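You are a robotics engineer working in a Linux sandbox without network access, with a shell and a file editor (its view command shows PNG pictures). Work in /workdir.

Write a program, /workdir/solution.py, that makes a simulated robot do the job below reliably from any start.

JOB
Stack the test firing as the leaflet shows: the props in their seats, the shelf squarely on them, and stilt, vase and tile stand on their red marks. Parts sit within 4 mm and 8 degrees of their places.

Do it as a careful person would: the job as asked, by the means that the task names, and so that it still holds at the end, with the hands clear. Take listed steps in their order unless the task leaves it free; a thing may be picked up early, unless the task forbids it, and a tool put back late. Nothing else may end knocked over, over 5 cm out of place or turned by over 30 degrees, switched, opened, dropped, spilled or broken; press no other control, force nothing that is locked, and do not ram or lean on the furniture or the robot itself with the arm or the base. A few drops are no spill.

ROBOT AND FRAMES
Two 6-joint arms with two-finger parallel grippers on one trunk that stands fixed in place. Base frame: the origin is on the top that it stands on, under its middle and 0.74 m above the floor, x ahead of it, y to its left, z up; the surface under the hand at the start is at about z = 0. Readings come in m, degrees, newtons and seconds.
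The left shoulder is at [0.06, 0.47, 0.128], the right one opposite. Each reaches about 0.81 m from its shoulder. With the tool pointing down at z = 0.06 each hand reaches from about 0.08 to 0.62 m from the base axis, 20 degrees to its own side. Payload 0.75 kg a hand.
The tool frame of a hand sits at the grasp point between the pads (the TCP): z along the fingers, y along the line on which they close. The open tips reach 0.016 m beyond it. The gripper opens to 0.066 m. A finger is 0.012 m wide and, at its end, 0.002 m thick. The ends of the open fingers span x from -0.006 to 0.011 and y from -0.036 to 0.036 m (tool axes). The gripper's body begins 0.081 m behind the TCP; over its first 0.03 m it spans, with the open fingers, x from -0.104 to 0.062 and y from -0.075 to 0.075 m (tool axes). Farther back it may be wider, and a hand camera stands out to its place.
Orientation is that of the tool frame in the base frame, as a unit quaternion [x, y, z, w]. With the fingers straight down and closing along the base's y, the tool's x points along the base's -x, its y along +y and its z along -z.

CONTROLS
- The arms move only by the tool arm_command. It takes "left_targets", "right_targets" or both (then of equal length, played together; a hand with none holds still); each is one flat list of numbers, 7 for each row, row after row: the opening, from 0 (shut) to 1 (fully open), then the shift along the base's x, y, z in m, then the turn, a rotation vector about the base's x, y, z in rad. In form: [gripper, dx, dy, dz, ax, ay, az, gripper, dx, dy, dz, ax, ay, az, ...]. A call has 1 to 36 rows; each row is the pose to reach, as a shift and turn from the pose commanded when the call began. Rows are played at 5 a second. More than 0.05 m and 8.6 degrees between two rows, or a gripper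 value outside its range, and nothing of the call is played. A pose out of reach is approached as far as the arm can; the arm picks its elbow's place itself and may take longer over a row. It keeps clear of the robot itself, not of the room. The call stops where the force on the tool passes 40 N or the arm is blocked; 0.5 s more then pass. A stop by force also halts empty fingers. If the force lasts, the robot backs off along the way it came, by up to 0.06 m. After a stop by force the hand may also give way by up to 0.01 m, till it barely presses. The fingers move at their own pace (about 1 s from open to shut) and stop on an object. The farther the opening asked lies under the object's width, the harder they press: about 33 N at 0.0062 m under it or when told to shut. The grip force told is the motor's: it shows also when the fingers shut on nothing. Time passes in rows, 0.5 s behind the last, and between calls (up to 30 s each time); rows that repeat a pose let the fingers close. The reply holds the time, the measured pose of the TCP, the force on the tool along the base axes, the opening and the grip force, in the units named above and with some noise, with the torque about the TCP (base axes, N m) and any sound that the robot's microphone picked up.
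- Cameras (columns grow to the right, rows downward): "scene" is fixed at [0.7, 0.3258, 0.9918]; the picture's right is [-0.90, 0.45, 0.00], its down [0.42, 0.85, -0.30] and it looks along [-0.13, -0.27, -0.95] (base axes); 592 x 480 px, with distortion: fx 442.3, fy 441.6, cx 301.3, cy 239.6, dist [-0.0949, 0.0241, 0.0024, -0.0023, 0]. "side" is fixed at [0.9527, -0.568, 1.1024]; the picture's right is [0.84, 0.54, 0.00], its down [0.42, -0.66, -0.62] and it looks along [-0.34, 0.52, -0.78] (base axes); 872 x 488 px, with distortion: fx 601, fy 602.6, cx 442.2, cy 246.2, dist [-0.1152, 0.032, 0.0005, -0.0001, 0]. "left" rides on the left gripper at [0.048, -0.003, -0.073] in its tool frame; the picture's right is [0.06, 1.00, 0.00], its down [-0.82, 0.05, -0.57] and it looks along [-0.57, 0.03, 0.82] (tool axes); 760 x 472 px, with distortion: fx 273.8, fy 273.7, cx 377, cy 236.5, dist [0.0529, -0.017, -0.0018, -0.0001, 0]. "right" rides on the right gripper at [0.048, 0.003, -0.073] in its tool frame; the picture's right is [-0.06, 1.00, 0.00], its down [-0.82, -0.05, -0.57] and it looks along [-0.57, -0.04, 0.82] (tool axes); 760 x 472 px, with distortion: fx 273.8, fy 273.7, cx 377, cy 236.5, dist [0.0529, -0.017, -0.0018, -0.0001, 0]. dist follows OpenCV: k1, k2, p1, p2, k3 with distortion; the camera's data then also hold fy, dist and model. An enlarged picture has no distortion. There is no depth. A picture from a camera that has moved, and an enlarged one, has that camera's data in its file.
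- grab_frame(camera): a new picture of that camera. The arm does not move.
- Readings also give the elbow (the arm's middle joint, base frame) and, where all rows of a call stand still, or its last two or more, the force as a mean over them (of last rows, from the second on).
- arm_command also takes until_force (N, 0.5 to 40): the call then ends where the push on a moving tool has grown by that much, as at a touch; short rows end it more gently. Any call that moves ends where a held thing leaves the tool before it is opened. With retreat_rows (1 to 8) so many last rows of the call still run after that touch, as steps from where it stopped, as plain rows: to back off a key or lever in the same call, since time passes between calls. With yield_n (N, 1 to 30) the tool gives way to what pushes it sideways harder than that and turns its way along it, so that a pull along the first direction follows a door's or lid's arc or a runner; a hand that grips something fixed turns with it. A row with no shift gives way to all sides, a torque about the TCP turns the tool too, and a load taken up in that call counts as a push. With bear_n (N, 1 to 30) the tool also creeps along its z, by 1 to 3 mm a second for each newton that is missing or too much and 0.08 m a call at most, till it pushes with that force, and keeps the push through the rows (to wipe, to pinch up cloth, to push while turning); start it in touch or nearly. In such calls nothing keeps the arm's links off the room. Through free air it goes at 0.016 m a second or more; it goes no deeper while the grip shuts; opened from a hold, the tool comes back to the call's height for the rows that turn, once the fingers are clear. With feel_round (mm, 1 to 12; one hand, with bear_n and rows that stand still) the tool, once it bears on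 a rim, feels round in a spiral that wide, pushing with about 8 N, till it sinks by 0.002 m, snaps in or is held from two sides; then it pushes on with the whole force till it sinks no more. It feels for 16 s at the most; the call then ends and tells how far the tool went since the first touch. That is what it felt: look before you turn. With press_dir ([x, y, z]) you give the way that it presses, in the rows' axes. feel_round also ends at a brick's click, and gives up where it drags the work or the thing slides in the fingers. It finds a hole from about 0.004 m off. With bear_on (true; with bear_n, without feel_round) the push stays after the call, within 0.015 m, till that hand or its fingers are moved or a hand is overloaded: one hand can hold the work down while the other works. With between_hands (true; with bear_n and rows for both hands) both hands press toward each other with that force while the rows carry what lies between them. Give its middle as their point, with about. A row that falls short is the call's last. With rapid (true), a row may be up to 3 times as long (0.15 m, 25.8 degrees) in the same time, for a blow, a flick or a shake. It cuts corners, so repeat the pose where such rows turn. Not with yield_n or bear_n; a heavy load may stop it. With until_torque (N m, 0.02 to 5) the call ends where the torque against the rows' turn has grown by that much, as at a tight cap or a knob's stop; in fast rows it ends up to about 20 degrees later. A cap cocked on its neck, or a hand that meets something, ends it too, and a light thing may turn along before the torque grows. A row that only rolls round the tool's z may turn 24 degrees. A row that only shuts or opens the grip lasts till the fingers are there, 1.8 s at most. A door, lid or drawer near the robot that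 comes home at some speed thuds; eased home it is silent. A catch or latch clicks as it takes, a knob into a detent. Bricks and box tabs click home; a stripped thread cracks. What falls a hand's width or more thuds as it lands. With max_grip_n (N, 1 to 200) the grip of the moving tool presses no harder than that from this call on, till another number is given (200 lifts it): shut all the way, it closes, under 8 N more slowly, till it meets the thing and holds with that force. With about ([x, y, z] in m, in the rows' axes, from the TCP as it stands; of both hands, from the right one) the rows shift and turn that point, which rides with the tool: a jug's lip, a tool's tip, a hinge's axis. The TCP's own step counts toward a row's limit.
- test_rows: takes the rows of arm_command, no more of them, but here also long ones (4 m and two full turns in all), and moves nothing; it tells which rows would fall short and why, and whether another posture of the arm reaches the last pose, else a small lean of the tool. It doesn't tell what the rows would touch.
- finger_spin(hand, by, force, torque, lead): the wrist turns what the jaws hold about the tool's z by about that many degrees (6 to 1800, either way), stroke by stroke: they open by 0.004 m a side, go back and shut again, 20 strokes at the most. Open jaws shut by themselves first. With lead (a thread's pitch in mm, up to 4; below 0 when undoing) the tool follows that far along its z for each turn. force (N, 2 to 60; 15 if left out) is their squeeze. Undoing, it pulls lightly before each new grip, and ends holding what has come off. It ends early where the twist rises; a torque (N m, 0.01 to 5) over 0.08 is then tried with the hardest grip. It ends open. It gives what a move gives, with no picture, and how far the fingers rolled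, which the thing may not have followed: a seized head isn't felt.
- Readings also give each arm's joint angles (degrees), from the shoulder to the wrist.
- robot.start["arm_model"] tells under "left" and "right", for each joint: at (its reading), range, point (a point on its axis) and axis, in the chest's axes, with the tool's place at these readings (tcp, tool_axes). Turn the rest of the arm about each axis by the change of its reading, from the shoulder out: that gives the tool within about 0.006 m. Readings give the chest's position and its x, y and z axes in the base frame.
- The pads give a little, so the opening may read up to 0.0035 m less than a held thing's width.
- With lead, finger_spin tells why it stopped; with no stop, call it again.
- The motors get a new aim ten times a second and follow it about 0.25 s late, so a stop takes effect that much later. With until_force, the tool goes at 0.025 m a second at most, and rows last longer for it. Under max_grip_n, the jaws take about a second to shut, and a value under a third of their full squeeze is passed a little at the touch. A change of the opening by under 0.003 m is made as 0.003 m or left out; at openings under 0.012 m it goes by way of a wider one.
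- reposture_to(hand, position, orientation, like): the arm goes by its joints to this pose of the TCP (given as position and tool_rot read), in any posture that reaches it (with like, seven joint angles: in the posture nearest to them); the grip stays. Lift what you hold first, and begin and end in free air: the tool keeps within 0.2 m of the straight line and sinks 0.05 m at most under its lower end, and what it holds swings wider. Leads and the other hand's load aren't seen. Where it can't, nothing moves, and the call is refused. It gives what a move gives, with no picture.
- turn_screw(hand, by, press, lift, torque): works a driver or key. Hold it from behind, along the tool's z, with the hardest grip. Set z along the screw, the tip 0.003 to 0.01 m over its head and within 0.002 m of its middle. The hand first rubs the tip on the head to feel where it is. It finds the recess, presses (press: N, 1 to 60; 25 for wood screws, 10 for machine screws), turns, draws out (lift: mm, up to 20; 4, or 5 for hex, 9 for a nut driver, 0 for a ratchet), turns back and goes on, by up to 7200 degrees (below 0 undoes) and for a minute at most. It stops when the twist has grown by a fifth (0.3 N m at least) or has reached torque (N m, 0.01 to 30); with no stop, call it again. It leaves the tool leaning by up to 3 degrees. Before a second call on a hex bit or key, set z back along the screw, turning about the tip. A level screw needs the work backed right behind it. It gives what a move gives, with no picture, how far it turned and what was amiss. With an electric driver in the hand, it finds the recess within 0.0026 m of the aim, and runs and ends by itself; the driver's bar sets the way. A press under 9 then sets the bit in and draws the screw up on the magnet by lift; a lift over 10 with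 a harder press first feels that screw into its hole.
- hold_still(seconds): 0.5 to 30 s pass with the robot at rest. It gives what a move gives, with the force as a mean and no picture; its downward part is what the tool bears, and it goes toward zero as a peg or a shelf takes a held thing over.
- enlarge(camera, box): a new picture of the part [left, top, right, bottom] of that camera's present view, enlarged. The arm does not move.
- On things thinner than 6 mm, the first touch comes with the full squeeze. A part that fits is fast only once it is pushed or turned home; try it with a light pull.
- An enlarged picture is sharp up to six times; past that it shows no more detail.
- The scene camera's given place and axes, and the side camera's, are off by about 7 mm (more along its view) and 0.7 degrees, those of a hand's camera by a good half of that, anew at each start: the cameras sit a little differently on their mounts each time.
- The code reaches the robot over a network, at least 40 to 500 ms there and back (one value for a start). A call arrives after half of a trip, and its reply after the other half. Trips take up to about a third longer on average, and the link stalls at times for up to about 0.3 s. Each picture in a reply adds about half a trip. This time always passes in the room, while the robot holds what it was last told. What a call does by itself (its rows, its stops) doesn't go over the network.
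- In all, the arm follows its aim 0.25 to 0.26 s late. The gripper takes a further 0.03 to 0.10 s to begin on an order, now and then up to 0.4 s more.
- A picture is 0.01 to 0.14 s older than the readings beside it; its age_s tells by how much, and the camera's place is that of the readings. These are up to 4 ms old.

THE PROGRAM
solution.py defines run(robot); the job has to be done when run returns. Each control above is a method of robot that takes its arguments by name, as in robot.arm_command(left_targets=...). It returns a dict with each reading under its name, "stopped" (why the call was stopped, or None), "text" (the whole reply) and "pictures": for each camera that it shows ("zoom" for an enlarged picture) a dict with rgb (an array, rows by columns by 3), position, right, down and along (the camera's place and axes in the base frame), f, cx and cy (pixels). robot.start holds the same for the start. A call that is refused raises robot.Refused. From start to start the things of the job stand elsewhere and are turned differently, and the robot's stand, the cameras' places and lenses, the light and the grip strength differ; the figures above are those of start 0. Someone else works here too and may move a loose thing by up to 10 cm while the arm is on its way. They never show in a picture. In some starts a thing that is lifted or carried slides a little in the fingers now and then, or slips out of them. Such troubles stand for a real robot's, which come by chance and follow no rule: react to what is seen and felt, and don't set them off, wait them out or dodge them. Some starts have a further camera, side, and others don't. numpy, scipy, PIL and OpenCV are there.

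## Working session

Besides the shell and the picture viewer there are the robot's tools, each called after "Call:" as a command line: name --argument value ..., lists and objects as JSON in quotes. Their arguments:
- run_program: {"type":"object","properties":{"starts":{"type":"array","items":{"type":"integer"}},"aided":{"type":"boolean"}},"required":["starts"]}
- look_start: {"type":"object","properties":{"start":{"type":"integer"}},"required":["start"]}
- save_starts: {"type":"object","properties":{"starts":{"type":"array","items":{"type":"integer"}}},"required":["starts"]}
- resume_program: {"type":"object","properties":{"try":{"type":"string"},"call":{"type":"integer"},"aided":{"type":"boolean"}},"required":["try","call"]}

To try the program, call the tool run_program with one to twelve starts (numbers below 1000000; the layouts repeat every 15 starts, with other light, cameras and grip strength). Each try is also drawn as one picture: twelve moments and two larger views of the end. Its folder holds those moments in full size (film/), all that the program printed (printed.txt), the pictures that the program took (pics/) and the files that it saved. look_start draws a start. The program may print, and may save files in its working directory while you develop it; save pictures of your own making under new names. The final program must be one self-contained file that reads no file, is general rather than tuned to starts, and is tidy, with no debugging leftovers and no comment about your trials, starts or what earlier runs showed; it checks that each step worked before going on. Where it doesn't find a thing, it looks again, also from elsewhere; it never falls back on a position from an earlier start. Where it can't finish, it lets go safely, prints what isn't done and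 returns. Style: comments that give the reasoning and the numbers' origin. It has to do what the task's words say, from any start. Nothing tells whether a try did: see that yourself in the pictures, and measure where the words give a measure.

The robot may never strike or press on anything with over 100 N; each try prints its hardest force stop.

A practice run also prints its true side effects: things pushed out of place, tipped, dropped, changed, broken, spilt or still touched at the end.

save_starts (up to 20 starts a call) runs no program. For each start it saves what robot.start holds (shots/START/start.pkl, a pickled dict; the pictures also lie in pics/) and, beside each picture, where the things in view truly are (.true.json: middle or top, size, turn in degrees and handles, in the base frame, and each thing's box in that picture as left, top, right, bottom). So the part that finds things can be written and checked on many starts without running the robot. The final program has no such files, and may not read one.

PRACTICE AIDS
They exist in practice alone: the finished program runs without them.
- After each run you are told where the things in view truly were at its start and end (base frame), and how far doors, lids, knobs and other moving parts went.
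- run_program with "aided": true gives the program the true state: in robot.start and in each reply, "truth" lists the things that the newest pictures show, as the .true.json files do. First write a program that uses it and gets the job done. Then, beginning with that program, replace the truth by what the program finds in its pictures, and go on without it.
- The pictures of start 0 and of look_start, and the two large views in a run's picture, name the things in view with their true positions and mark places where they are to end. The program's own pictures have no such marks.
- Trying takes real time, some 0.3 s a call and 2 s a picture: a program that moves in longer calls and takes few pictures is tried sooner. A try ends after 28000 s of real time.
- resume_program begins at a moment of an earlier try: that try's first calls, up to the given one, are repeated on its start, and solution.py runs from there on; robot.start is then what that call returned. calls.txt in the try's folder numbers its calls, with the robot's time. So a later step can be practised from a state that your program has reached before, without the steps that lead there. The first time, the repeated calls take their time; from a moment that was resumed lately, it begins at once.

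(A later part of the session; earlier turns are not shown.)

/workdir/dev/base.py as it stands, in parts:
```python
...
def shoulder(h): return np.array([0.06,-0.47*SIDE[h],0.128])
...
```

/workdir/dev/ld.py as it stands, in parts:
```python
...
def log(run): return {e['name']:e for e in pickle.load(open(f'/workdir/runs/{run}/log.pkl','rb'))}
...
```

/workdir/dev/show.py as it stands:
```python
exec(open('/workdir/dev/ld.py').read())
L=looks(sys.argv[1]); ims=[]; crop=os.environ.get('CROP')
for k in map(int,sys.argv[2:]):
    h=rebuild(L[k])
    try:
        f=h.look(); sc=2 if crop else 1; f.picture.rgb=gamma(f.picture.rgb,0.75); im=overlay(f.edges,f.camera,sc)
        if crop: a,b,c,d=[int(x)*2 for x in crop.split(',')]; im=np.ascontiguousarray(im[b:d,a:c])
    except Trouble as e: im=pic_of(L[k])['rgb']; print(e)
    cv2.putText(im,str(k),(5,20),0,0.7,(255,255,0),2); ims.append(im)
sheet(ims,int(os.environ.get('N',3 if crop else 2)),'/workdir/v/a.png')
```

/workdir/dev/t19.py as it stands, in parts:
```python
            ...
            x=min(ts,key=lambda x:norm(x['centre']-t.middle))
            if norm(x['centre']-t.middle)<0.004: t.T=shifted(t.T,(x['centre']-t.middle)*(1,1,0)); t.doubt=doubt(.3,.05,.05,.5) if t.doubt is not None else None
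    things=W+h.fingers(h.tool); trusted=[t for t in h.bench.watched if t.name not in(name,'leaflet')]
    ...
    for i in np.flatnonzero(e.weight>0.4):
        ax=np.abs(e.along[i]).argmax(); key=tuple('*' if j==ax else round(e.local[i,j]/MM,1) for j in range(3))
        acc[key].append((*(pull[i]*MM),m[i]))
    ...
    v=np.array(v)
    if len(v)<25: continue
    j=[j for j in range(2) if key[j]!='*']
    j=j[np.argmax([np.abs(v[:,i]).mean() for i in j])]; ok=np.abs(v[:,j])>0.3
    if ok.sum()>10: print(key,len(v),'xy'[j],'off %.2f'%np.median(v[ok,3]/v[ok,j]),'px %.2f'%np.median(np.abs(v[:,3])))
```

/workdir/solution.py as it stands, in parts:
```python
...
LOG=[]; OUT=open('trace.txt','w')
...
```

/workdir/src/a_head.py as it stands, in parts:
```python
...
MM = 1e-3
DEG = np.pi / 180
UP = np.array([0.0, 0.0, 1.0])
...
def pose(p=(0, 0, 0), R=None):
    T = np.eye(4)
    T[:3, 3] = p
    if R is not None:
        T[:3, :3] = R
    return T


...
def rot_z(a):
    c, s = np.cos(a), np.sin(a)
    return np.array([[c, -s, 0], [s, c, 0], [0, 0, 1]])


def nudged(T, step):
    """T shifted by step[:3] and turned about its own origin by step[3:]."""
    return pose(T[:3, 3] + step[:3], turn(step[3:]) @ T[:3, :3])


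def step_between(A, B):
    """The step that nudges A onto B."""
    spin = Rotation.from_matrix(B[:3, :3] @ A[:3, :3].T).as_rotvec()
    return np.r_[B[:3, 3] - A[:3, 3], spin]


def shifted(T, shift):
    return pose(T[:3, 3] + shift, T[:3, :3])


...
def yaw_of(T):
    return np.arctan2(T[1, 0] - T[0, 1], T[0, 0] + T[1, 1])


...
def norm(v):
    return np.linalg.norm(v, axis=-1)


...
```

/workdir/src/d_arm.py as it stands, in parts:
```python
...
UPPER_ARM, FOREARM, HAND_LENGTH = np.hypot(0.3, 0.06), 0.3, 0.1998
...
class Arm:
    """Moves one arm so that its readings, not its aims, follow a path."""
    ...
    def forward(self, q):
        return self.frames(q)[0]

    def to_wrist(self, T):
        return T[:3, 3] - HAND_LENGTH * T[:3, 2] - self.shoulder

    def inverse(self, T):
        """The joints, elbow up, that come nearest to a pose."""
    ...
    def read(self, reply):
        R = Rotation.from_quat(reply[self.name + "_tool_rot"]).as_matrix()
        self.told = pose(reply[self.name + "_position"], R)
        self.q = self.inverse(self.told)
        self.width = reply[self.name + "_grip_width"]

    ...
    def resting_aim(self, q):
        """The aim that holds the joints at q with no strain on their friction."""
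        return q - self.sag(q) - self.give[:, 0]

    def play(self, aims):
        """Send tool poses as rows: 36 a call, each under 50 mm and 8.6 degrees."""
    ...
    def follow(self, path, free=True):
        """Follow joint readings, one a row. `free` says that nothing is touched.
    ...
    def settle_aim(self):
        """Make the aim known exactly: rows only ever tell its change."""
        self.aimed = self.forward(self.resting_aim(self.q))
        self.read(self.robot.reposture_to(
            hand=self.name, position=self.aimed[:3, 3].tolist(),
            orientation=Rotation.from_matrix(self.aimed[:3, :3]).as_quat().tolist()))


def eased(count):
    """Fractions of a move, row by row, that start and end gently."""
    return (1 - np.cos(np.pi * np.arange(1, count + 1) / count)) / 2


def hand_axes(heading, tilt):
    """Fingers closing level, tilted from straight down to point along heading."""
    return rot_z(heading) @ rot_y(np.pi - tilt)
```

```bash
cd /workdir; cat > dev/tr.sh <<'E'
#!/bin/bash
# tr.sh RUN_start from-pattern [count]
awk -v p="$2" '$0~p{f=1} f' /workdir/runs/$1/trace.txt | head -${3:-40} | sed -E 's/ cpu [0-9.]+//; s/corr \[[^]]*\]//; s/ p \[[^]]*\]//; s/  +/ /g; s/\[ /[/g' | cut -c1-${4:-190}
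E
chmod +x dev/tr.sh; grep -c slide runs/025_start0/trace.txt; grep "CARRY\|PUT" runs/025_start0/trace.txt; dev/tr.sh 025_start0 "CARRY green" 75
```

```text
247
CARRY stilt left cost 2.9 tilt 0 w 42 call 16 t 51
 PUT call 26
CARRY bowl left cost 0.0 tilt 0 w 57 call 35 t 91
 PUT call 48
CARRY prop right cost 0.2 tilt -20 w 25 call 58 t 138
 PUT call 74
CARRY prop left cost 0.0 tilt -10 w 25 call 88 t 212
 PUT call 102
CARRY prop right cost 0.4 tilt 30 w 25 call 113 t 269
 PUT call 127
CARRY prop right cost 0.5 tilt 30 w 25 call 147 t 336
 PUT call 158
CARRY shelf left cost 0.0 tilt 10 w 24 call 169 t 374
 PUT call 182
CARRY vase right cost 0.8 tilt 40 w 53 call 195 t 428
 PUT call 211
CARRY stand right cost 4.7 tilt 50 w 26 call 220 t 482
 PUT call 232
CARRY green tile left cost 2.9 tilt 30 w 7 call 247 t 531
 PUT call 265
CARRY blue tile right cost 2.3 tilt 60 w 7 call 347 t 710
 PUT call 360
CARRY green tile left cost 2.9 tilt 30 w 7 call 247 t 531
 travel right [-17.74 -18.34 107.16 0. 91.18 -17.74] miss [0.1 -0.3 3.3 -0.11 -0.46 -0.11] w 44.1 F [-1.4 0. 0.1]
 fingers 25 -> 24.6 moved [0.2 0.1 -1.2 -0.11 0.11 -0.11] F [-1.7 0.4 -0.5]
 travel left [55.41 46.19 48.31 20.99 61.5 -37.46] miss [0.63 -0.1 -2.31 0.03 0.12 0.04] w 24.6 F [3. -3.4 -0.8]
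 look#77 t558 l sh 0.83 | green tile 48 0.88 lean 0.0 est-true [-0.19 -0.71 -0.02] yaw -0.3 tilt 0 
 slide [0.1 -9.7 -14. ] miss [1.8 2. 0.4 0.3 -0. -0.1] Fz -1.6
 slide [-1.8 -2. -0.4] miss [-1.3 0.6 -4.2 0.2 0.3 0.1] Fz -1.0
 slide [1.3 -0.6 4.2] miss [-0.1 -0.3 0.7 -0.1 -0.1 -0.1] Fz -1.0
 look#78 t563 l sh 0.81 | green tile 55 0.95 lean 0.0 est-true [-0.36 -1.13 -0.02] yaw -0.4 tilt 0 
 slide [0.4 -5.3 -10.1] miss [1. 0.6 4.1 -0.2 -0. -0.2] Fz -1.0
 slide [-1. -0.6 -4.1] miss [1.9 1.8 -1.5 0.3 -0.1 0.2] Fz -1.5
 slide [-1.9 -1.8 1.5] miss [0.3 -0.9 4. -0.3 -0.1 0. ] Fz 0.5
 slide [-0.3 0.9 -4. ] miss [-0.1 0.1 1.3 0.1 0. -0.1] Fz -1.7
 fingers 0 -> 5.7 moved [1. -1.7 3.5 -0.31 -0.21 -0.1 ] F [2.3 -2. 1.7]
 look#79 t572 l sh 0.73 | green tile 48 0.79 lean 0.0 est-true [-0.65 0.17 -0.02] yaw -0.7 tilt 0 
 slide [0. 0. 22.] miss [1.7 -2.6 6. -0.6 -0.4 0.1] Fz 1.0
 look#80 t575 l sh 0.81 | green tile 67 0.88 lean 0.7 est-true [-0.58 0.98 0.1 ] yaw -0.6 tilt 1 dg [0.02 0.21 0.01 -0.25 -0. 0.19] 
 PUT call 265
 travel left [30.58 25.86 64.34 28.91 74.63 -59.97] miss [1.59 -0.15 -4.03 -0. 0.09 0.12] w 5.7 F [7.6 -4.4 1.4]
 look#81 t582 l sh 0.81 | green tile 67 0.85 lean 0.2 est-true [-1.93 2.47 4.25] yaw -0.6 tilt 0 dg [0.01 0.07 -0. -0.03 -0. 0.07] LOW leaflet:31:0.32
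 slide [-0.3 -0.7 -4.7] miss [-1. 0.6 -1.1 0.1 0.1 -0. ] Fz 0.8
 look#82 t583 l sh 0.84 | green tile 67 0.82 lean 0.3 est-true [-2.22 2.67 4.89] yaw -0.6 tilt 0 dg [0.01 0.02 -0.01 0.07 -0.01 -0.04] LOW leaflet:29:0.21
 slide [0.7 -0.6 0.6] miss [0. -0.2 -1. -0.1 0. 0.2] Fz 1.8
 slide [-0. 0.1 -8. ] miss [-1.1 0.7 -0.4 -0. 0.3 0. ] Fz -1.0
 TRUE-MOVE tile stand [0.48 0.09 0.12] yaw 92.0 tilt 0 t 590
 slide [0.8 -0.7 -10.1] miss [0.7 -1.4 4. -0.3 -0.2 0.2] Fz 2.9
 slide [-0.5 1.1 -5.4] miss [1.6 -1.9 5.1 -0.5 -0.3 0.4] Fz 1.0
 slide [-1.3 1.4 16. ] miss [-0.3 0.1 0.1 0.2 0.2 -0.1] Fz 1.7
 look#83 t594 l sh 0.79 | green tile 67 0.81 lean 0.3 est-true [-1.82 3.37 4.88] yaw -0.8 tilt 1 dg [0. 0.07 -0. -0.04 0.01 -0. ] LOW leaflet:27:0.11 stand:96:0.31
 slide [0.3 -0.3 -9.4] miss [0.5 -0.6 4.5 -0.2 -0.2 0.1] Fz 0.8
 slide [-0.4 0.4 -6. ] miss [0.4 0.1 1.3 0. -0.1 0.2] Fz -0.8
 slide [-0.3 -0.1 -10.3] miss [0. -0. 3.4 -0.2 0. 0.2] Fz 0.6
 slide [-0.1 -0.2 -4.9] miss [0.6 -0.3 4.8 -0.2 -0.1 0.2] Fz 1.0
 slide [-0.5 0.1 16.2] miss [-0.4 1. 1. -0. -0. 0.2] Fz -1.4
 look#84 t605 l sh 0.83 | green tile 67 0.84 lean 0.1 est-true [-2.16 3.78 4.88] yaw -0.6 tilt 1 dg [-0. -0.09 -0.01 0.1 -0. 0.11] LOW leaflet:28:0.14
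 slide [1.1 -2.8 -1.4] miss [-0.9 1. 3.2 -0.1 -0.1 0.1] Fz -0.4
 slide [1. -1.1 -3.2] miss [-0.8 0.2 2.3 -0.2 -0. -0. ] Fz -2.2
 slide [0.9 -0.4 -2.3] miss [-0.3 -0.2 0.9 -0.1 0.1 0. ] Fz -2.0
 slide [0.2 0.2 -9.9] miss [2.3 -1.9 5.8 -0.6 -0.4 0.1] Fz 4.2
 slide [-1.9 1.3 -7.2] miss [0.4 -1.3 7.4 -0.6 -0.3 0. ] Fz 2.6
 look#85 t614 l sh 0.84 | green tile 67 0.82 lean 0.6 est-true [-1.75 4.35 4.62] yaw -0.2 tilt 1 dg [0.02 0.04 0. -0.06 -0. 0. ] 
 slide [0.1 -0. 2.9] miss [-1.7 0.2 0.7 0.1 0.1 -0.1] Fz -3.8
 slide [1.7 -0.1 -0.7] miss [0.6 -1. 1. 0. -0. -0.1] Fz -0.5
 slide [-0.6 1. -1. ] miss [1.4 -0.9 -1.9 0. -0.1 0.2] Fz 2.1
 slide [-1.3 1. 1.9] miss [0.7 -0.4 -1.6 0. 0.1 0.2] Fz 2.3
 slide [-0.8 0.5 -7.4] miss [1.4 -1.4 6. -0.4 -0.3 0.1] Fz 4.2
 slide [-1.1 1. -7.5] miss [2. -2.2 7.3 -1. -0.8 0.1] Fz 2.4
 slide [-1.3 1.3 3.3] miss [-0.7 0.3 0.7 0. 0.2 -0. ] Fz -2.4
 look#86 t627 l sh 0.87 | green tile 67 0.85 lean 0.2 est-true [-1.97 3.45 4.42] yaw -0.3 tilt 1 dg [0. 0.03 0.01 -0.05 -0. -0.03] LOW leaflet:29:0.31
 slide [-0.8 -1.2 -0.9] miss [0.4 -1.3 -0.7 -0.1 0.1 -0.3] Fz 0.4
 slide [-0.5 1.3 0.8] miss [-0.8 1.2 -1.5 0.3 0.1 -0.1] Fz -3.1
 slide [0.7 -0.9 1.4] miss [0.8 0.2 1.4 0.1 -0.2 -0.1] Fz 0.3
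 slide [-0.6 -0.1 -10.5] miss [1.9 -2.1 5.2 -0.9 -0.3 0.1] Fz 2.8
 slide [-1.5 1.3 -6.7] miss [1.4 -1.5 6.8 -0.7 -0.2 0.2] Fz -0.2
 slide [-1.2 0.9 3.7] miss [-0.7 1.4 -0.9 0.1 0.4 0.1] Fz -3.8
 look#87 t638 l sh 0.88 | green tile 67 0.84 lean 0.4 est-true [-2.14 3.92 4.88] yaw -0.9 tilt 0 dg [-0.02 -0.02 -0.01 0.02 0.01 -0.04] 
 slide [0.8 -2.1 0.6] miss [0.1 0.8 1.9 -0.2 0. -0.2] Fz -3.5
 slide [-0.1 -1. -10.9] miss [2.4 -2. 5.5 -0.7 -0.6 0.1] Fz 5.4
 slide [-1.8 1.4 -6.9] miss [2.1 -2.5 6.8 -1. -0.5 0.3] Fz 6.7
 slide [-1.6 1.6 3.8] miss [-0.9 0.9 -1.4 0.1 0.2 -0.3] Fz -2.5
 look#88 t646 l sh 0.88 | green tile 67 0.84 lean 0.1 est-true [-2.27 4.92 4.68] yaw -0.8 tilt 1 dg [-0.01 0. -0. -0.01 0. 0.01] 
 slide [0.5 -1.7 0.8] miss [-0.8 -0.7 -0.5 -0.1 0.1 -0.1] Fz 0.5
 slide [0.6 0.6 0.5] miss [1.7 -0.4 -0.3 -0. -0.4 0. ] Fz -1.0
 slide [-1.3 0.4 0.3] miss [-0.6 0.3 -0.5 0.1 0.1 0.1] Fz -1.8
 slide [0.5 -0.2 -8.5] miss [0.9 -1.7 5.7 -0.8 -0.4 -0.1] Fz 0.1
 slide [-0.6 1. -7.1] miss [1.4 -2.4 7.2 -0.9 -0.4 0. ] Fz 3.8
 slide [-1. 1.6 3.4] miss [-0. 0.1 0.8 0. 0. 0.2] Fz -0.2
 look#89 t657 l sh 0.87 | green tile 67 0.84 lean 0.2 est-true [-1.63 4.58 4.5 ] yaw -0.2 tilt 1 dg [0.01 -0. 0.01 0. -0. 0.01] 
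 slide [0.8 -1. -1. ] miss [0.8 -1.9 0.1 -0.3 -0.2 0.3] Fz 1.9
 slide [-0.6 1.7 -0.1] miss [0.2 -0.4 -0.5 0.1 -0. 0.1] Fz 0.2
 TRUE-MOVE slotted kiln shelf [0.44 0.09 0.11] yaw 90.0 tilt 0 t 663
 slide [-0.1 0.5 -8.5] miss [1.2 -1.7 5.7 -0.7 -0.3 0. ] Fz 1.7
 slide [-0.9 1.1 -7.1] miss [1.4 -2.3 7.1 -1. -0.5 -0. ] Fz 0.1
 slide [-1. 1.3 3.5] miss [-1.6 1.3 -0.6 -0. 0.3 -0.3] Fz -3.7
 slide [1.3 -1.3 0.6] miss [-1. 0.9 0.7 -0. 0.2 -0.1] Fz -2.6
```

```bash
cd /workdir; dev/tr.sh 025_start0 "CARRY shelf" 400 | grep "look\|CARRY\|PUT" | head -28 | cut -c1-130; python dev/show.py 025_start0 81 82 76 105
```

```text
CARRY shelf left cost 0.0 tilt 10 w 24 call 169 t 374
 look#53 t394 l sh 0.98 | shelf 315 0.97 lean 0.0 est-true [0.06 -0.1 0.02] yaw -0.1 tilt 0 
 look#54 t396 l sh 0.96 | shelf 340 0.93 lean 0.0 est-true [0.2 -0.01 0.02] yaw -0.1 tilt 0 
 look#55 t402 l sh 0.93 | shelf 308 0.90 lean 0.1 est-true [0.23 0.42 0.02] yaw -0.1 tilt 0 
 look#56 t405 l sh 0.96 | shelf 308 0.95 lean 0.7 est-true [0.05 0.65 0.11] yaw -0.2 tilt 1 dg [0.05 0.09 -0.04 0.13 -0.07 0.1 ] 
 PUT call 182
 look#57 t412 l sh 0.91 | shelf 309 0.94 lean 1.0 est-true [0.38 0.24 2.24] yaw -0.3 tilt 1 dg [-0.01 -0.01 0.02 -0.01 -0. -0.01] 
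 look#58 t414 l sh 0.90 | shelf 308 0.94 lean 0.1 est-true [0.23 0.13 2.36] yaw 0.1 tilt 0 dg [-0.01 0. 0. 0.03 -0.07 -0.04] 
 look#59 t423 l sh 0.91 | shelf 308 0.95 lean 0.1 est-true [0.17 0.51 2.36] yaw 0.1 tilt 0 dg [0.04 0.05 -0.07 -0.49 0.5 -0.02] 
 look#60 t428 l sh 0.91 | shelf 312 0.97 lean 0.2 est-true [-0.36 0.55 2.5 ] yaw 0.3 tilt 0 
CARRY vase right cost 0.8 tilt 40 w 53 call 195 t 428
 look#61 t450 r sh 0.80 | vase 120 0.71 lean 0.0 est-true [0.14 0.46 -0.01] yaw -0.0 tilt 0 
 look#62 t454 r sh 0.80 | vase 127 0.76 lean 0.0 est-true [-0.13 0.22 -0. ] yaw -0.0 tilt 0 
 look#63 t462 r sh 0.79 | vase 145 0.82 lean 0.0 est-true [-0.65 0.33 -0. ] yaw -0.0 tilt 0 
 look#64 t464 r sh 0.91 | vase 144 0.88 lean 0.1 est-true [-0.1 0.82 0.15] yaw -0.0 tilt 0 dg [-0.1 0.04 0.03 -0.03 0.14 0.03] 
 PUT call 211
 look#65 t471 r sh 0.88 | vase 145 0.87 lean 0.3 est-true [-1.33 -0.34 1.67] yaw -0.0 tilt 0 dg [0.12 -0.05 0. -0.01 -0.07 0.01] L
 look#66 t474 r sh 0.87 | vase 145 0.81 lean 0.4 est-true [-1.29 -1.16 2.59] yaw 0.0 tilt 0 dg [0.06 0.11 -0.01 -0.03 0.07 0.03] L
 look#67 t476 r sh 0.86 | vase 145 0.83 lean 0.7 est-true [-0.47 -1.12 2.32] yaw 0.0 tilt 0 dg [-0.07 -0.16 0.01 0.07 -0.15 -0.06]
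 look#68 t482 r sh 0.85 | vase 125 0.79 lean 0.3 est-true [-0.55 -0.56 1.79] yaw 0.0 tilt 0 LOW slab:42:0.24
CARRY stand right cost 4.7 tilt 50 w 26 call 220 t 482
 look#69 t492 r sh 0.83 | stand 88 0.83 lean 0.0 est-true [0.34 0.42 -0.01] yaw -0.1 tilt 0 LOW shelf:44:0.20
 look#70 t498 r sh 0.78 | stand 84 0.69 lean 0.0 est-true [0.41 0.3 -0.01] yaw 0.2 tilt 0 LOW shelf:44:0.32
 look#71 t502 r sh 0.81 | stand 79 0.68 lean 0.0 est-true [-0.4 0.37 -0.01] yaw 0.1 tilt 0 LOW shelf:35:0.37
 look#72 t505 r sh 0.82 | stand 76 0.84 lean 0.8 est-true [1.37 -0.6 0.61] yaw -1.2 tilt 0 dg [0.72 -1.43 -1.39 1.72 0.43 0.49] LO
 PUT call 232
 look#73 t511 r sh 0.97 | stand 76 0.84 lean 0.6 est-true [-0.79 -0.63 2.72] yaw -1.6 tilt 1 dg [-0.03 -0. -0.08 -0.05 -0.19 0.05]
 look#74 t517 r sh 0.93 | stand 76 0.79 lean 0.6 est-true [-1.12 -0.4 2.55] yaw -0.7 tilt 0 dg [0.03 0.02 0.07 0.04 -0.01 -0.08] 
```

View /workdir/v/a.png

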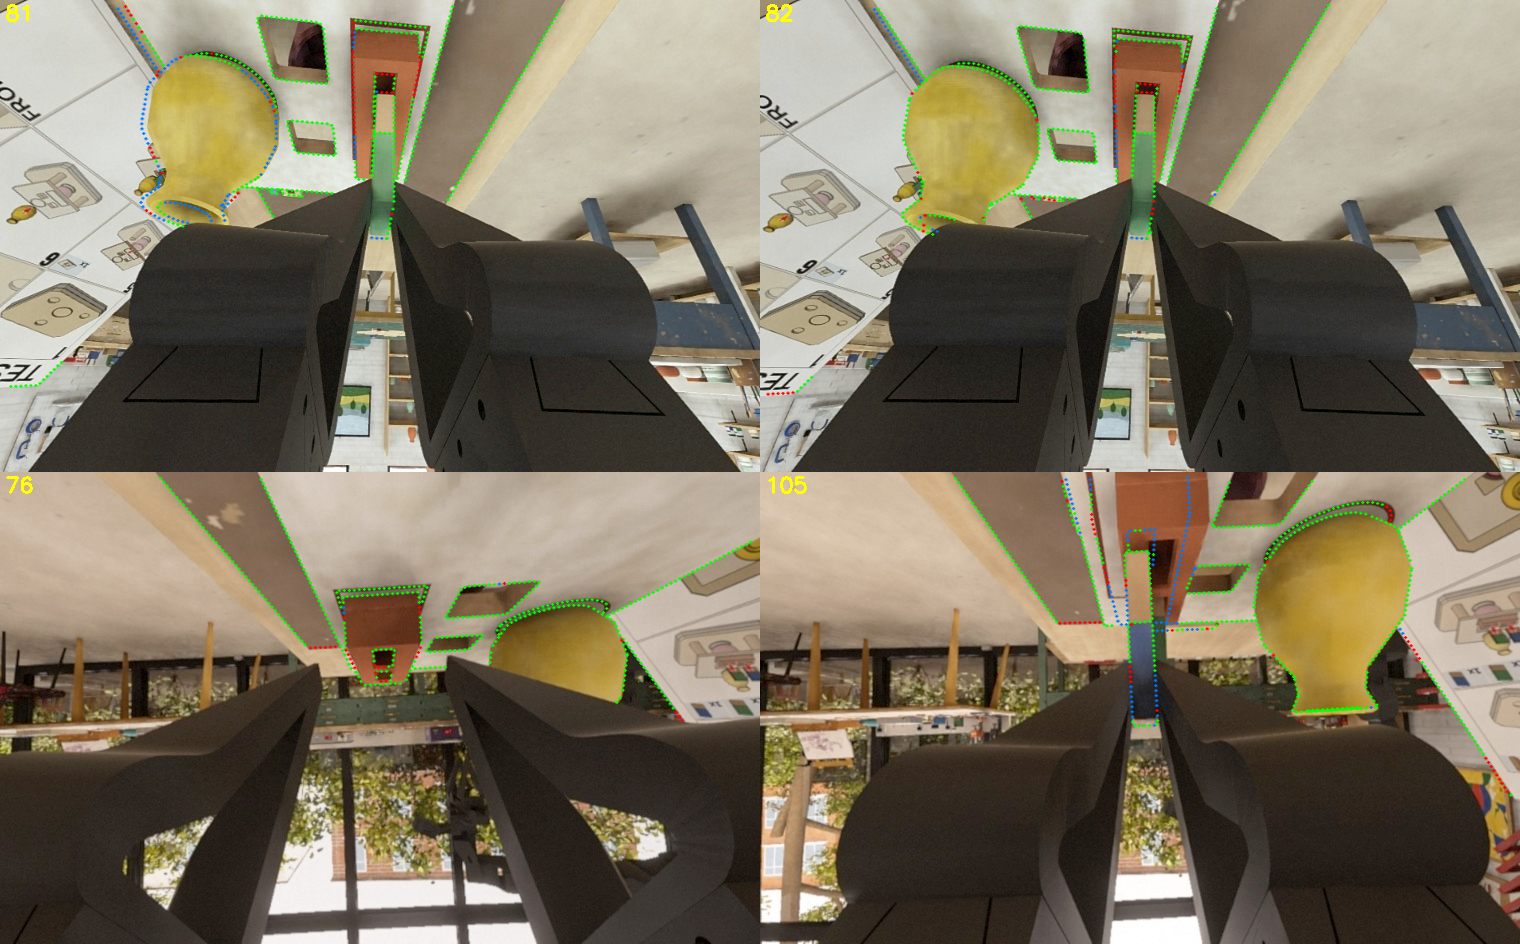

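```bash
cd /workdir; cat > dev/e13.py <<'E'
import pickle
def run(robot):
    rng=np.random.default_rng(1); LOG=[]
    arms={n:Arm(robot,n) for n in('left','right')}
    def jmove(a,T):
        q1=a.inverse(T); q0=a.q; d=step_between(a.told,T)
        n=int(np.ceil(1.6*max(norm(d[:3])/0.03,np.abs(q1-q0).sum()/(8*DEG))))+2
        a.follow([q0+(q1-q0)*f for f in eased(n)])
    for n,a in arms.items():
        jmove(a,pose((0.33,-a.side*0.55,0.24),hand_axes(0,0))); a.settle_aim()
    a=arms['left']
    def go(T,mode):
        start=a.told; st=step_between(start,T); qt=a.inverse(T)
        n={'S1':5,'S2':5,'S3':1,'S4':1,'S6':5,'S7':1}[mode]
        lead,last,aims=np.zeros(6),a.q,[]
        for f in eased(n):
            q=a.inverse(nudged(start,st*f))
            lead,last=np.clip(lead+(q-last)/(0.05*DEG),-1,1),q
            if mode in('S6','S7'): lead=np.clip((qt-a.q)/(0.3*DEG),-1,1)
            aims.append(a.forward(a.resting_aim(q)+lead*a.give[:,1]))
        q0=a.q
        a.play(aims+[aims[-1]]*2+[a.forward(a.resting_aim(qt))]*(mode in('S1','S4')))
        return dict(q0=q0,q=a.q,qt=qt,lead=lead)
    for span,z in ((0.535,0.17),(0.565,0.17),(0.585,0.07)):
        R=hand_axes(-70*DEG,30*DEG)
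        w=z-HAND_LENGTH*R[2,2]-a.shoulder[2]; r=np.sqrt(span**2-w*w)
        T0=pose(a.shoulder+(r*np.cos(-40*DEG),r*np.sin(-40*DEG),w)+HAND_LENGTH*R[:,2],R)
        T0=shifted(T0,UP*max(0,0.13-z)); print(T0[:3,3],a.inverse(T0)/DEG,norm(a.to_wrist(T0)))
        for k in range(4):
            jmove(a,shifted(T0,np.array([-0.03,0.01,0.03]))); jmove(a,T0)
        for k in range(10):
            for mode in ('S1','S2','S3','S4','S6','S7'):
                LOG.append(dict(tag=(span,mode,'up'),**go(shifted(T0,9*MM*UP),mode)))
                LOG.append(dict(tag=(span,mode,'down'),**go(T0,mode)))
    pickle.dump(LOG,open('log.pkl','wb'))
E
cat src/a_head.py src/d_arm.py dev/e13.py > solution.py
cat > dev/t20.py <<'E'
exec(open('/workdir/dev/ld.py').read())
L=pickle.load(open(sorted(glob.glob('/workdir/runs/*/log.pkl'))[-1],'rb'))
class R: start=_start
a=Arm(R,'left'); M=rot_z(-40*DEG)
for t in sorted(set(l['tag'] for l in L),key=lambda t:(t[0],t[2],t[1])):
    S=[l for l in L if l['tag']==t]
    c=np.array([step_between(a.forward(l['qt']),a.forward(l['q']))[:3]@M for l in S])/MM
    print(t,'mean',c.mean(0),'sd',c.std(0),'lat rms %.2f'%np.sqrt((c[:,:2]**2).sum(1).mean()),'dq',(np.mean([l['qt']-l['q0'] for l in S],0)/DEG)[1:3])
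E
python - <<'E'
s=open('/workdir/dev/t19.py').read()
s=s.replace("t.T=shifted(t.T,(x['centre']-t.middle)*(1,1,0));","t.T=pose(t.p,rot_z(yaw_of(t.T))); t.T=shifted(t.T,(x['centre']-t.middle));").replace("<0.004","<0.006").replace("round(e.local[i,j]/MM,1)","float(round(e.local[i,j]/MM,1))").replace("len(v)<25","len(v)<12").replace('ok.sum()>10','ok.sum()>6')
open('/workdir/dev/t19.py','w').write(s)
E
python dev/t19.py 025_start0 board "[60,65,66,67,68]"; grep -n "CARRY\|look" runs/025_start10/trace.txt | awk '/CARRY shelf/,/CARRY stand/' | cut -c1-30
```

```text
('*', 177.0, 12.0) 129 y off -3.04 px 2.17
('*', 191.0, 42.0) 97 y off -4.87 px 2.92
('*', 289.0, 12.0) 93 y off -4.60 px 1.84
('*', 338.9, 12.0) 80 y off -1.55 px 0.68
(-110.0, '*', 12.0) 13 x off 0.32 px 0.80
(-110.0, 191.0, '*') 28 x off 0.24 px 0.68
(-110.0, 303.0, '*') 18 x off 0.46 px 0.89
(-139.1, '*', 12.0) 84 x off -0.35 px 0.79
(139.1, '*', 12.0) 59 x off -1.49 px 1.05
135:CARRY shelf left cost 0.7 
139:  look#44 t363 l sh 0.99 c
141:  look#45 t367 l sh 0.95 c
144:  look#46 t372 l sh 0.88 c
146:  look#47 t376 l sh 0.91 c
149:  look#48 t383 l sh 0.91 c
153:  look#49 t390 l sh 0.92 c
159:  look#50 t401 l sh 0.92 c
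162:  look#51 t407 l sh 0.94 c
163:CARRY vase right cost 0.2 
167:  look#52 t429 r sh 0.84 c
169:  look#53 t432 r sh 0.83 c
172:  look#54 t438 r sh 0.76 c
174:  look#55 t441 r sh 0.78 c
177:  look#56 t455 r sh 0.78 c
179:  look#57 t458 r sh 0.82 c
181:  look#58 t462 r sh 0.82 c
184:  look#59 t468 r sh 0.89 c
185:CARRY stand right cost 2.7
```

Call:
run_program --starts '[0]'

```text
start 0: the program ran to its end; ended at 689 s after 391 calls; force stops 0; side effects: none; picture: runs/026_start0/film.png
truly, at the start (base frame, m): kiln prop middle [0.54, -0.205, 0.044], turned 90.0 degrees; kiln prop middle [0.528, -0.143, 0.044], turned 90.0 degrees; kiln prop middle [0.54, -0.081, 0.044], turned 90.0 degrees; crown stilt middle [0.54, 0.25, 0.019], turned 90.0 degrees; glazed tea bowl middle [0.54, 0.345, 0.03], turned 90.0 degrees; slotted kiln shelf middle [0.4, 0.325, 0.047], turned 90.0 degrees; glazed bud vase middle [0.385, -0.2, 0.047], turned 90.0 degrees; tile stand middle [0.457, -0.11, 0.021], turned 90.0 degrees; dipped test tile middle [0.37, -0.06, 0.042], turned 90.0 degrees; dipped test tile middle [0.37, -0.12, 0.042], turned 90.0 degrees; test firing leaflet middle [0.181, 0.025, 0.133], turned 89.0 degrees; kiln floor slab middle [0.435, 0.09, 0.027], turned 90.0 degrees; kiln ware board middle [0.455, 0.09, 0.021], turned 90.0 degrees
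truly, at the end (base frame, m): kiln prop middle [0.54, -0.205, 0.044], turned 90.0 degrees; kiln prop middle [0.528, -0.143, 0.044], turned 90.0 degrees; kiln prop middle [0.54, -0.081, 0.044], turned 90.0 degrees; crown stilt middle [0.54, 0.25, 0.019], turned 90.0 degrees; glazed tea bowl middle [0.54, 0.345, 0.03], turned 90.0 degrees; slotted kiln shelf middle [0.4, 0.325, 0.047], turned 90.0 degrees; glazed bud vase middle [0.385, -0.2, 0.047], turned 90.0 degrees; tile stand middle [0.457, -0.11, 0.021], turned 90.0 degrees; dipped test tile middle [0.37, -0.06, 0.042], turned 90.0 degrees; dipped test tile middle [0.37, -0.12, 0.042], turned 90.0 degrees; kiln floor slab middle [0.435, 0.09, 0.027], turned 90.0 degrees; kiln ware board middle [0.455, 0.09, 0.021], turned 90.0 degrees; test firing leaflet middle [0.181, 0.025, 0.133], turned 89.0 degrees
[0.4692407  0.06123337 0.17      ] [ 40.          27.28566863  67.31862114  16.79174805  59.92493016
 -35.16431284] 0.535
[0.4942114  0.04028046 0.17      ] [ 40.          35.35406953  53.677212    15.97620122  65.27210523
 -33.39428289] 0.5649999999999998
[0.53335468 0.00743535 0.13      ] [ 40.          53.5642805   27.78423446  15.18184072  72.67359097
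 -31.18526456] 0.5996906077980008
```

```bash
cd /workdir; python dev/t20.py
```

```text
(0.535, 'S1', 'down') mean [ 0.83 -0.49  1.11] sd [0.77 0.63 1.01] lat rms 1.39 dq [0.04 1.57]
(0.535, 'S2', 'down') mean [ 0.62 -0.77  0.84] sd [0.71 0.41 1.2 ] lat rms 1.29 dq [0.02 1.6 ]
(0.535, 'S3', 'down') mean [ 1.16 -0.68  2.12] sd [0.96 0.62 2.36] lat rms 1.76 dq [-0.02  1.91]
(0.535, 'S4', 'down') mean [ 0.86 -0.67  0.94] sd [0.9  0.5  1.57] lat rms 1.50 dq [-0.03  1.75]
(0.535, 'S6', 'down') mean [ 0.82 -0.47  0.78] sd [0.15 0.54 0.83] lat rms 1.10 dq [-0.01  1.74]
(0.535, 'S7', 'down') mean [ 0.86 -0.43  1.58] sd [0.93 0.45 2.33] lat rms 1.41 dq [-0.01  1.82]
(0.535, 'S1', 'up') mean [ 0.5  -0.59 -0.39] sd [0.59 0.3  1.11] lat rms 1.02 dq [-0.14 -1.39]
(0.535, 'S2', 'up') mean [ 0.87 -0.43 -0.21] sd [0.73 0.58 1.64] lat rms 1.34 dq [-0.21 -1.23]
(0.535, 'S3', 'up') mean [ 1.2  -0.42  0.97] sd [1.23 0.66 1.82] lat rms 1.89 dq [-0.17 -1.32]
(0.535, 'S4', 'up') mean [ 1.38 -0.17  0.15] sd [1.1  0.54 2.48] lat rms 1.85 dq [-0.18 -1.11]
(0.535, 'S6', 'up') mean [ 1.16 -0.54  0.29] sd [0.37 0.58 1.33] lat rms 1.45 dq [-0.17 -1.33]
(0.535, 'S7', 'up') mean [ 0.97 -0.3   0.55] sd [0.81 0.62 2.48] lat rms 1.44 dq [-0.14 -1.41]
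(0.565, 'S1', 'down') mean [-0.18 -0.54 -1.1 ] sd [0.75 0.43 1.26] lat rms 1.03 dq [-0.02  1.82]
(0.565, 'S2', 'down') mean [-0.44  0.04 -1.44] sd [0.42 0.42 2.43] lat rms 0.74 dq [-0.01  1.65]
(0.565, 'S3', 'down') mean [-0.49 -0.01 -0.85] sd [0.64 0.42 1.84] lat rms 0.91 dq [0.07 1.4 ]
(0.565, 'S4', 'down') mean [-0.47 -0.11 -0.51] sd [0.88 0.25 1.62] lat rms 1.03 dq [-0.05  2.03]
(0.565, 'S6', 'down') mean [-0.1  -0.05 -0.94] sd [0.4  0.41 1.88] lat rms 0.58 dq [0.06 1.85]
(0.565, 'S7', 'down') mean [-0.21  0.16 -1.85] sd [0.33 0.4  1.91] lat rms 0.58 dq [0.   1.94]
(0.565, 'S1', 'up') mean [ 0.02 -0.07  0.48] sd [0.73 0.67 0.79] lat rms 1.00 dq [ 0.07 -2.11]
(0.565, 'S2', 'up') mean [ 0.32 -0.11 -0.2 ] sd [0.5  0.7  1.77] lat rms 0.93 dq [ 0.13 -2.17]
(0.565, 'S3', 'up') mean [-0.2   0.12 -0.93] sd [0.66 0.31 1.95] lat rms 0.77 dq [ 0.13 -2.19]
(0.565, 'S4', 'up') mean [ 0.02 -0.24  1.32] sd [1.18 0.39 1.74] lat rms 1.27 dq [ 0.13 -2.08]
(0.565, 'S6', 'up') mean [ 0.12 -0.1   1.62] sd [0.33 0.37 1.63] lat rms 0.52 dq [ 0.13 -2.01]
(0.565, 'S7', 'up') mean [0.4  0.01 1.55] sd [0.61 0.31 2.67] lat rms 0.80 dq [ 0.15 -2.17]
(0.585, 'S1', 'down') mean [ 0.53 -0.22 -3.48] sd [0.67 0.31 3.57] lat rms 0.94 dq [-1.99  5.29]
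(0.585, 'S2', 'down') mean [ 0.53 -0.31 -2.58] sd [0.57 0.49 0.75] lat rms 0.97 dq [-1.98  5.34]
(0.585, 'S3', 'down') mean [ 0.63 -0.08 -2.35] sd [0.82 0.44 2.75] lat rms 1.13 dq [-1.21  3.82]
(0.585, 'S4', 'down') mean [ 0.75  0.08 -3.84] sd [0.53 0.55 3.46] lat rms 1.07 dq [-0.99  3.85]
(0.585, 'S6', 'down') mean [ 0.6  -0.18 -2.42] sd [0.57 0.43 0.8 ] lat rms 0.95 dq [-2.    5.31]
(0.585, 'S7', 'down') mean [ 0.81  0.19 -2.07] sd [0.53 0.43 2.37] lat rms 1.08 dq [-1.31  4.29]
(0.585, 'S1', 'up') mean [ 0.98 -0.23 -1.76] sd [0.56 0.45 4.82] lat rms 1.24 dq [ 0.69 -3.35]
(0.585, 'S2', 'up') mean [ 1.08 -0.29 -1.27] sd [0.69 0.23 0.49] lat rms 1.34 dq [ 0.83 -4.  ]
(0.585, 'S3', 'up') mean [ 0.84 -0.18 -1.15] sd [0.85 0.23 2.61] lat rms 1.23 dq [ 0.7  -3.57]
(0.585, 'S4', 'up') mean [ 0.26 -0.36  1.38] sd [0.68 0.44 2.89] lat rms 0.93 dq [ 0.87 -3.88]
(0.585, 'S6', 'up') mean [ 0.91 -0.19 -1.81] sd [0.4  0.61 1.6 ] lat rms 1.18 dq [ 0.79 -3.99]
(0.585, 'S7', 'up') mean [ 0.64 -0.32  0.32] sd [0.74 0.34 3.34] lat rms 1.08 dq [ 0.77 -3.69]
```

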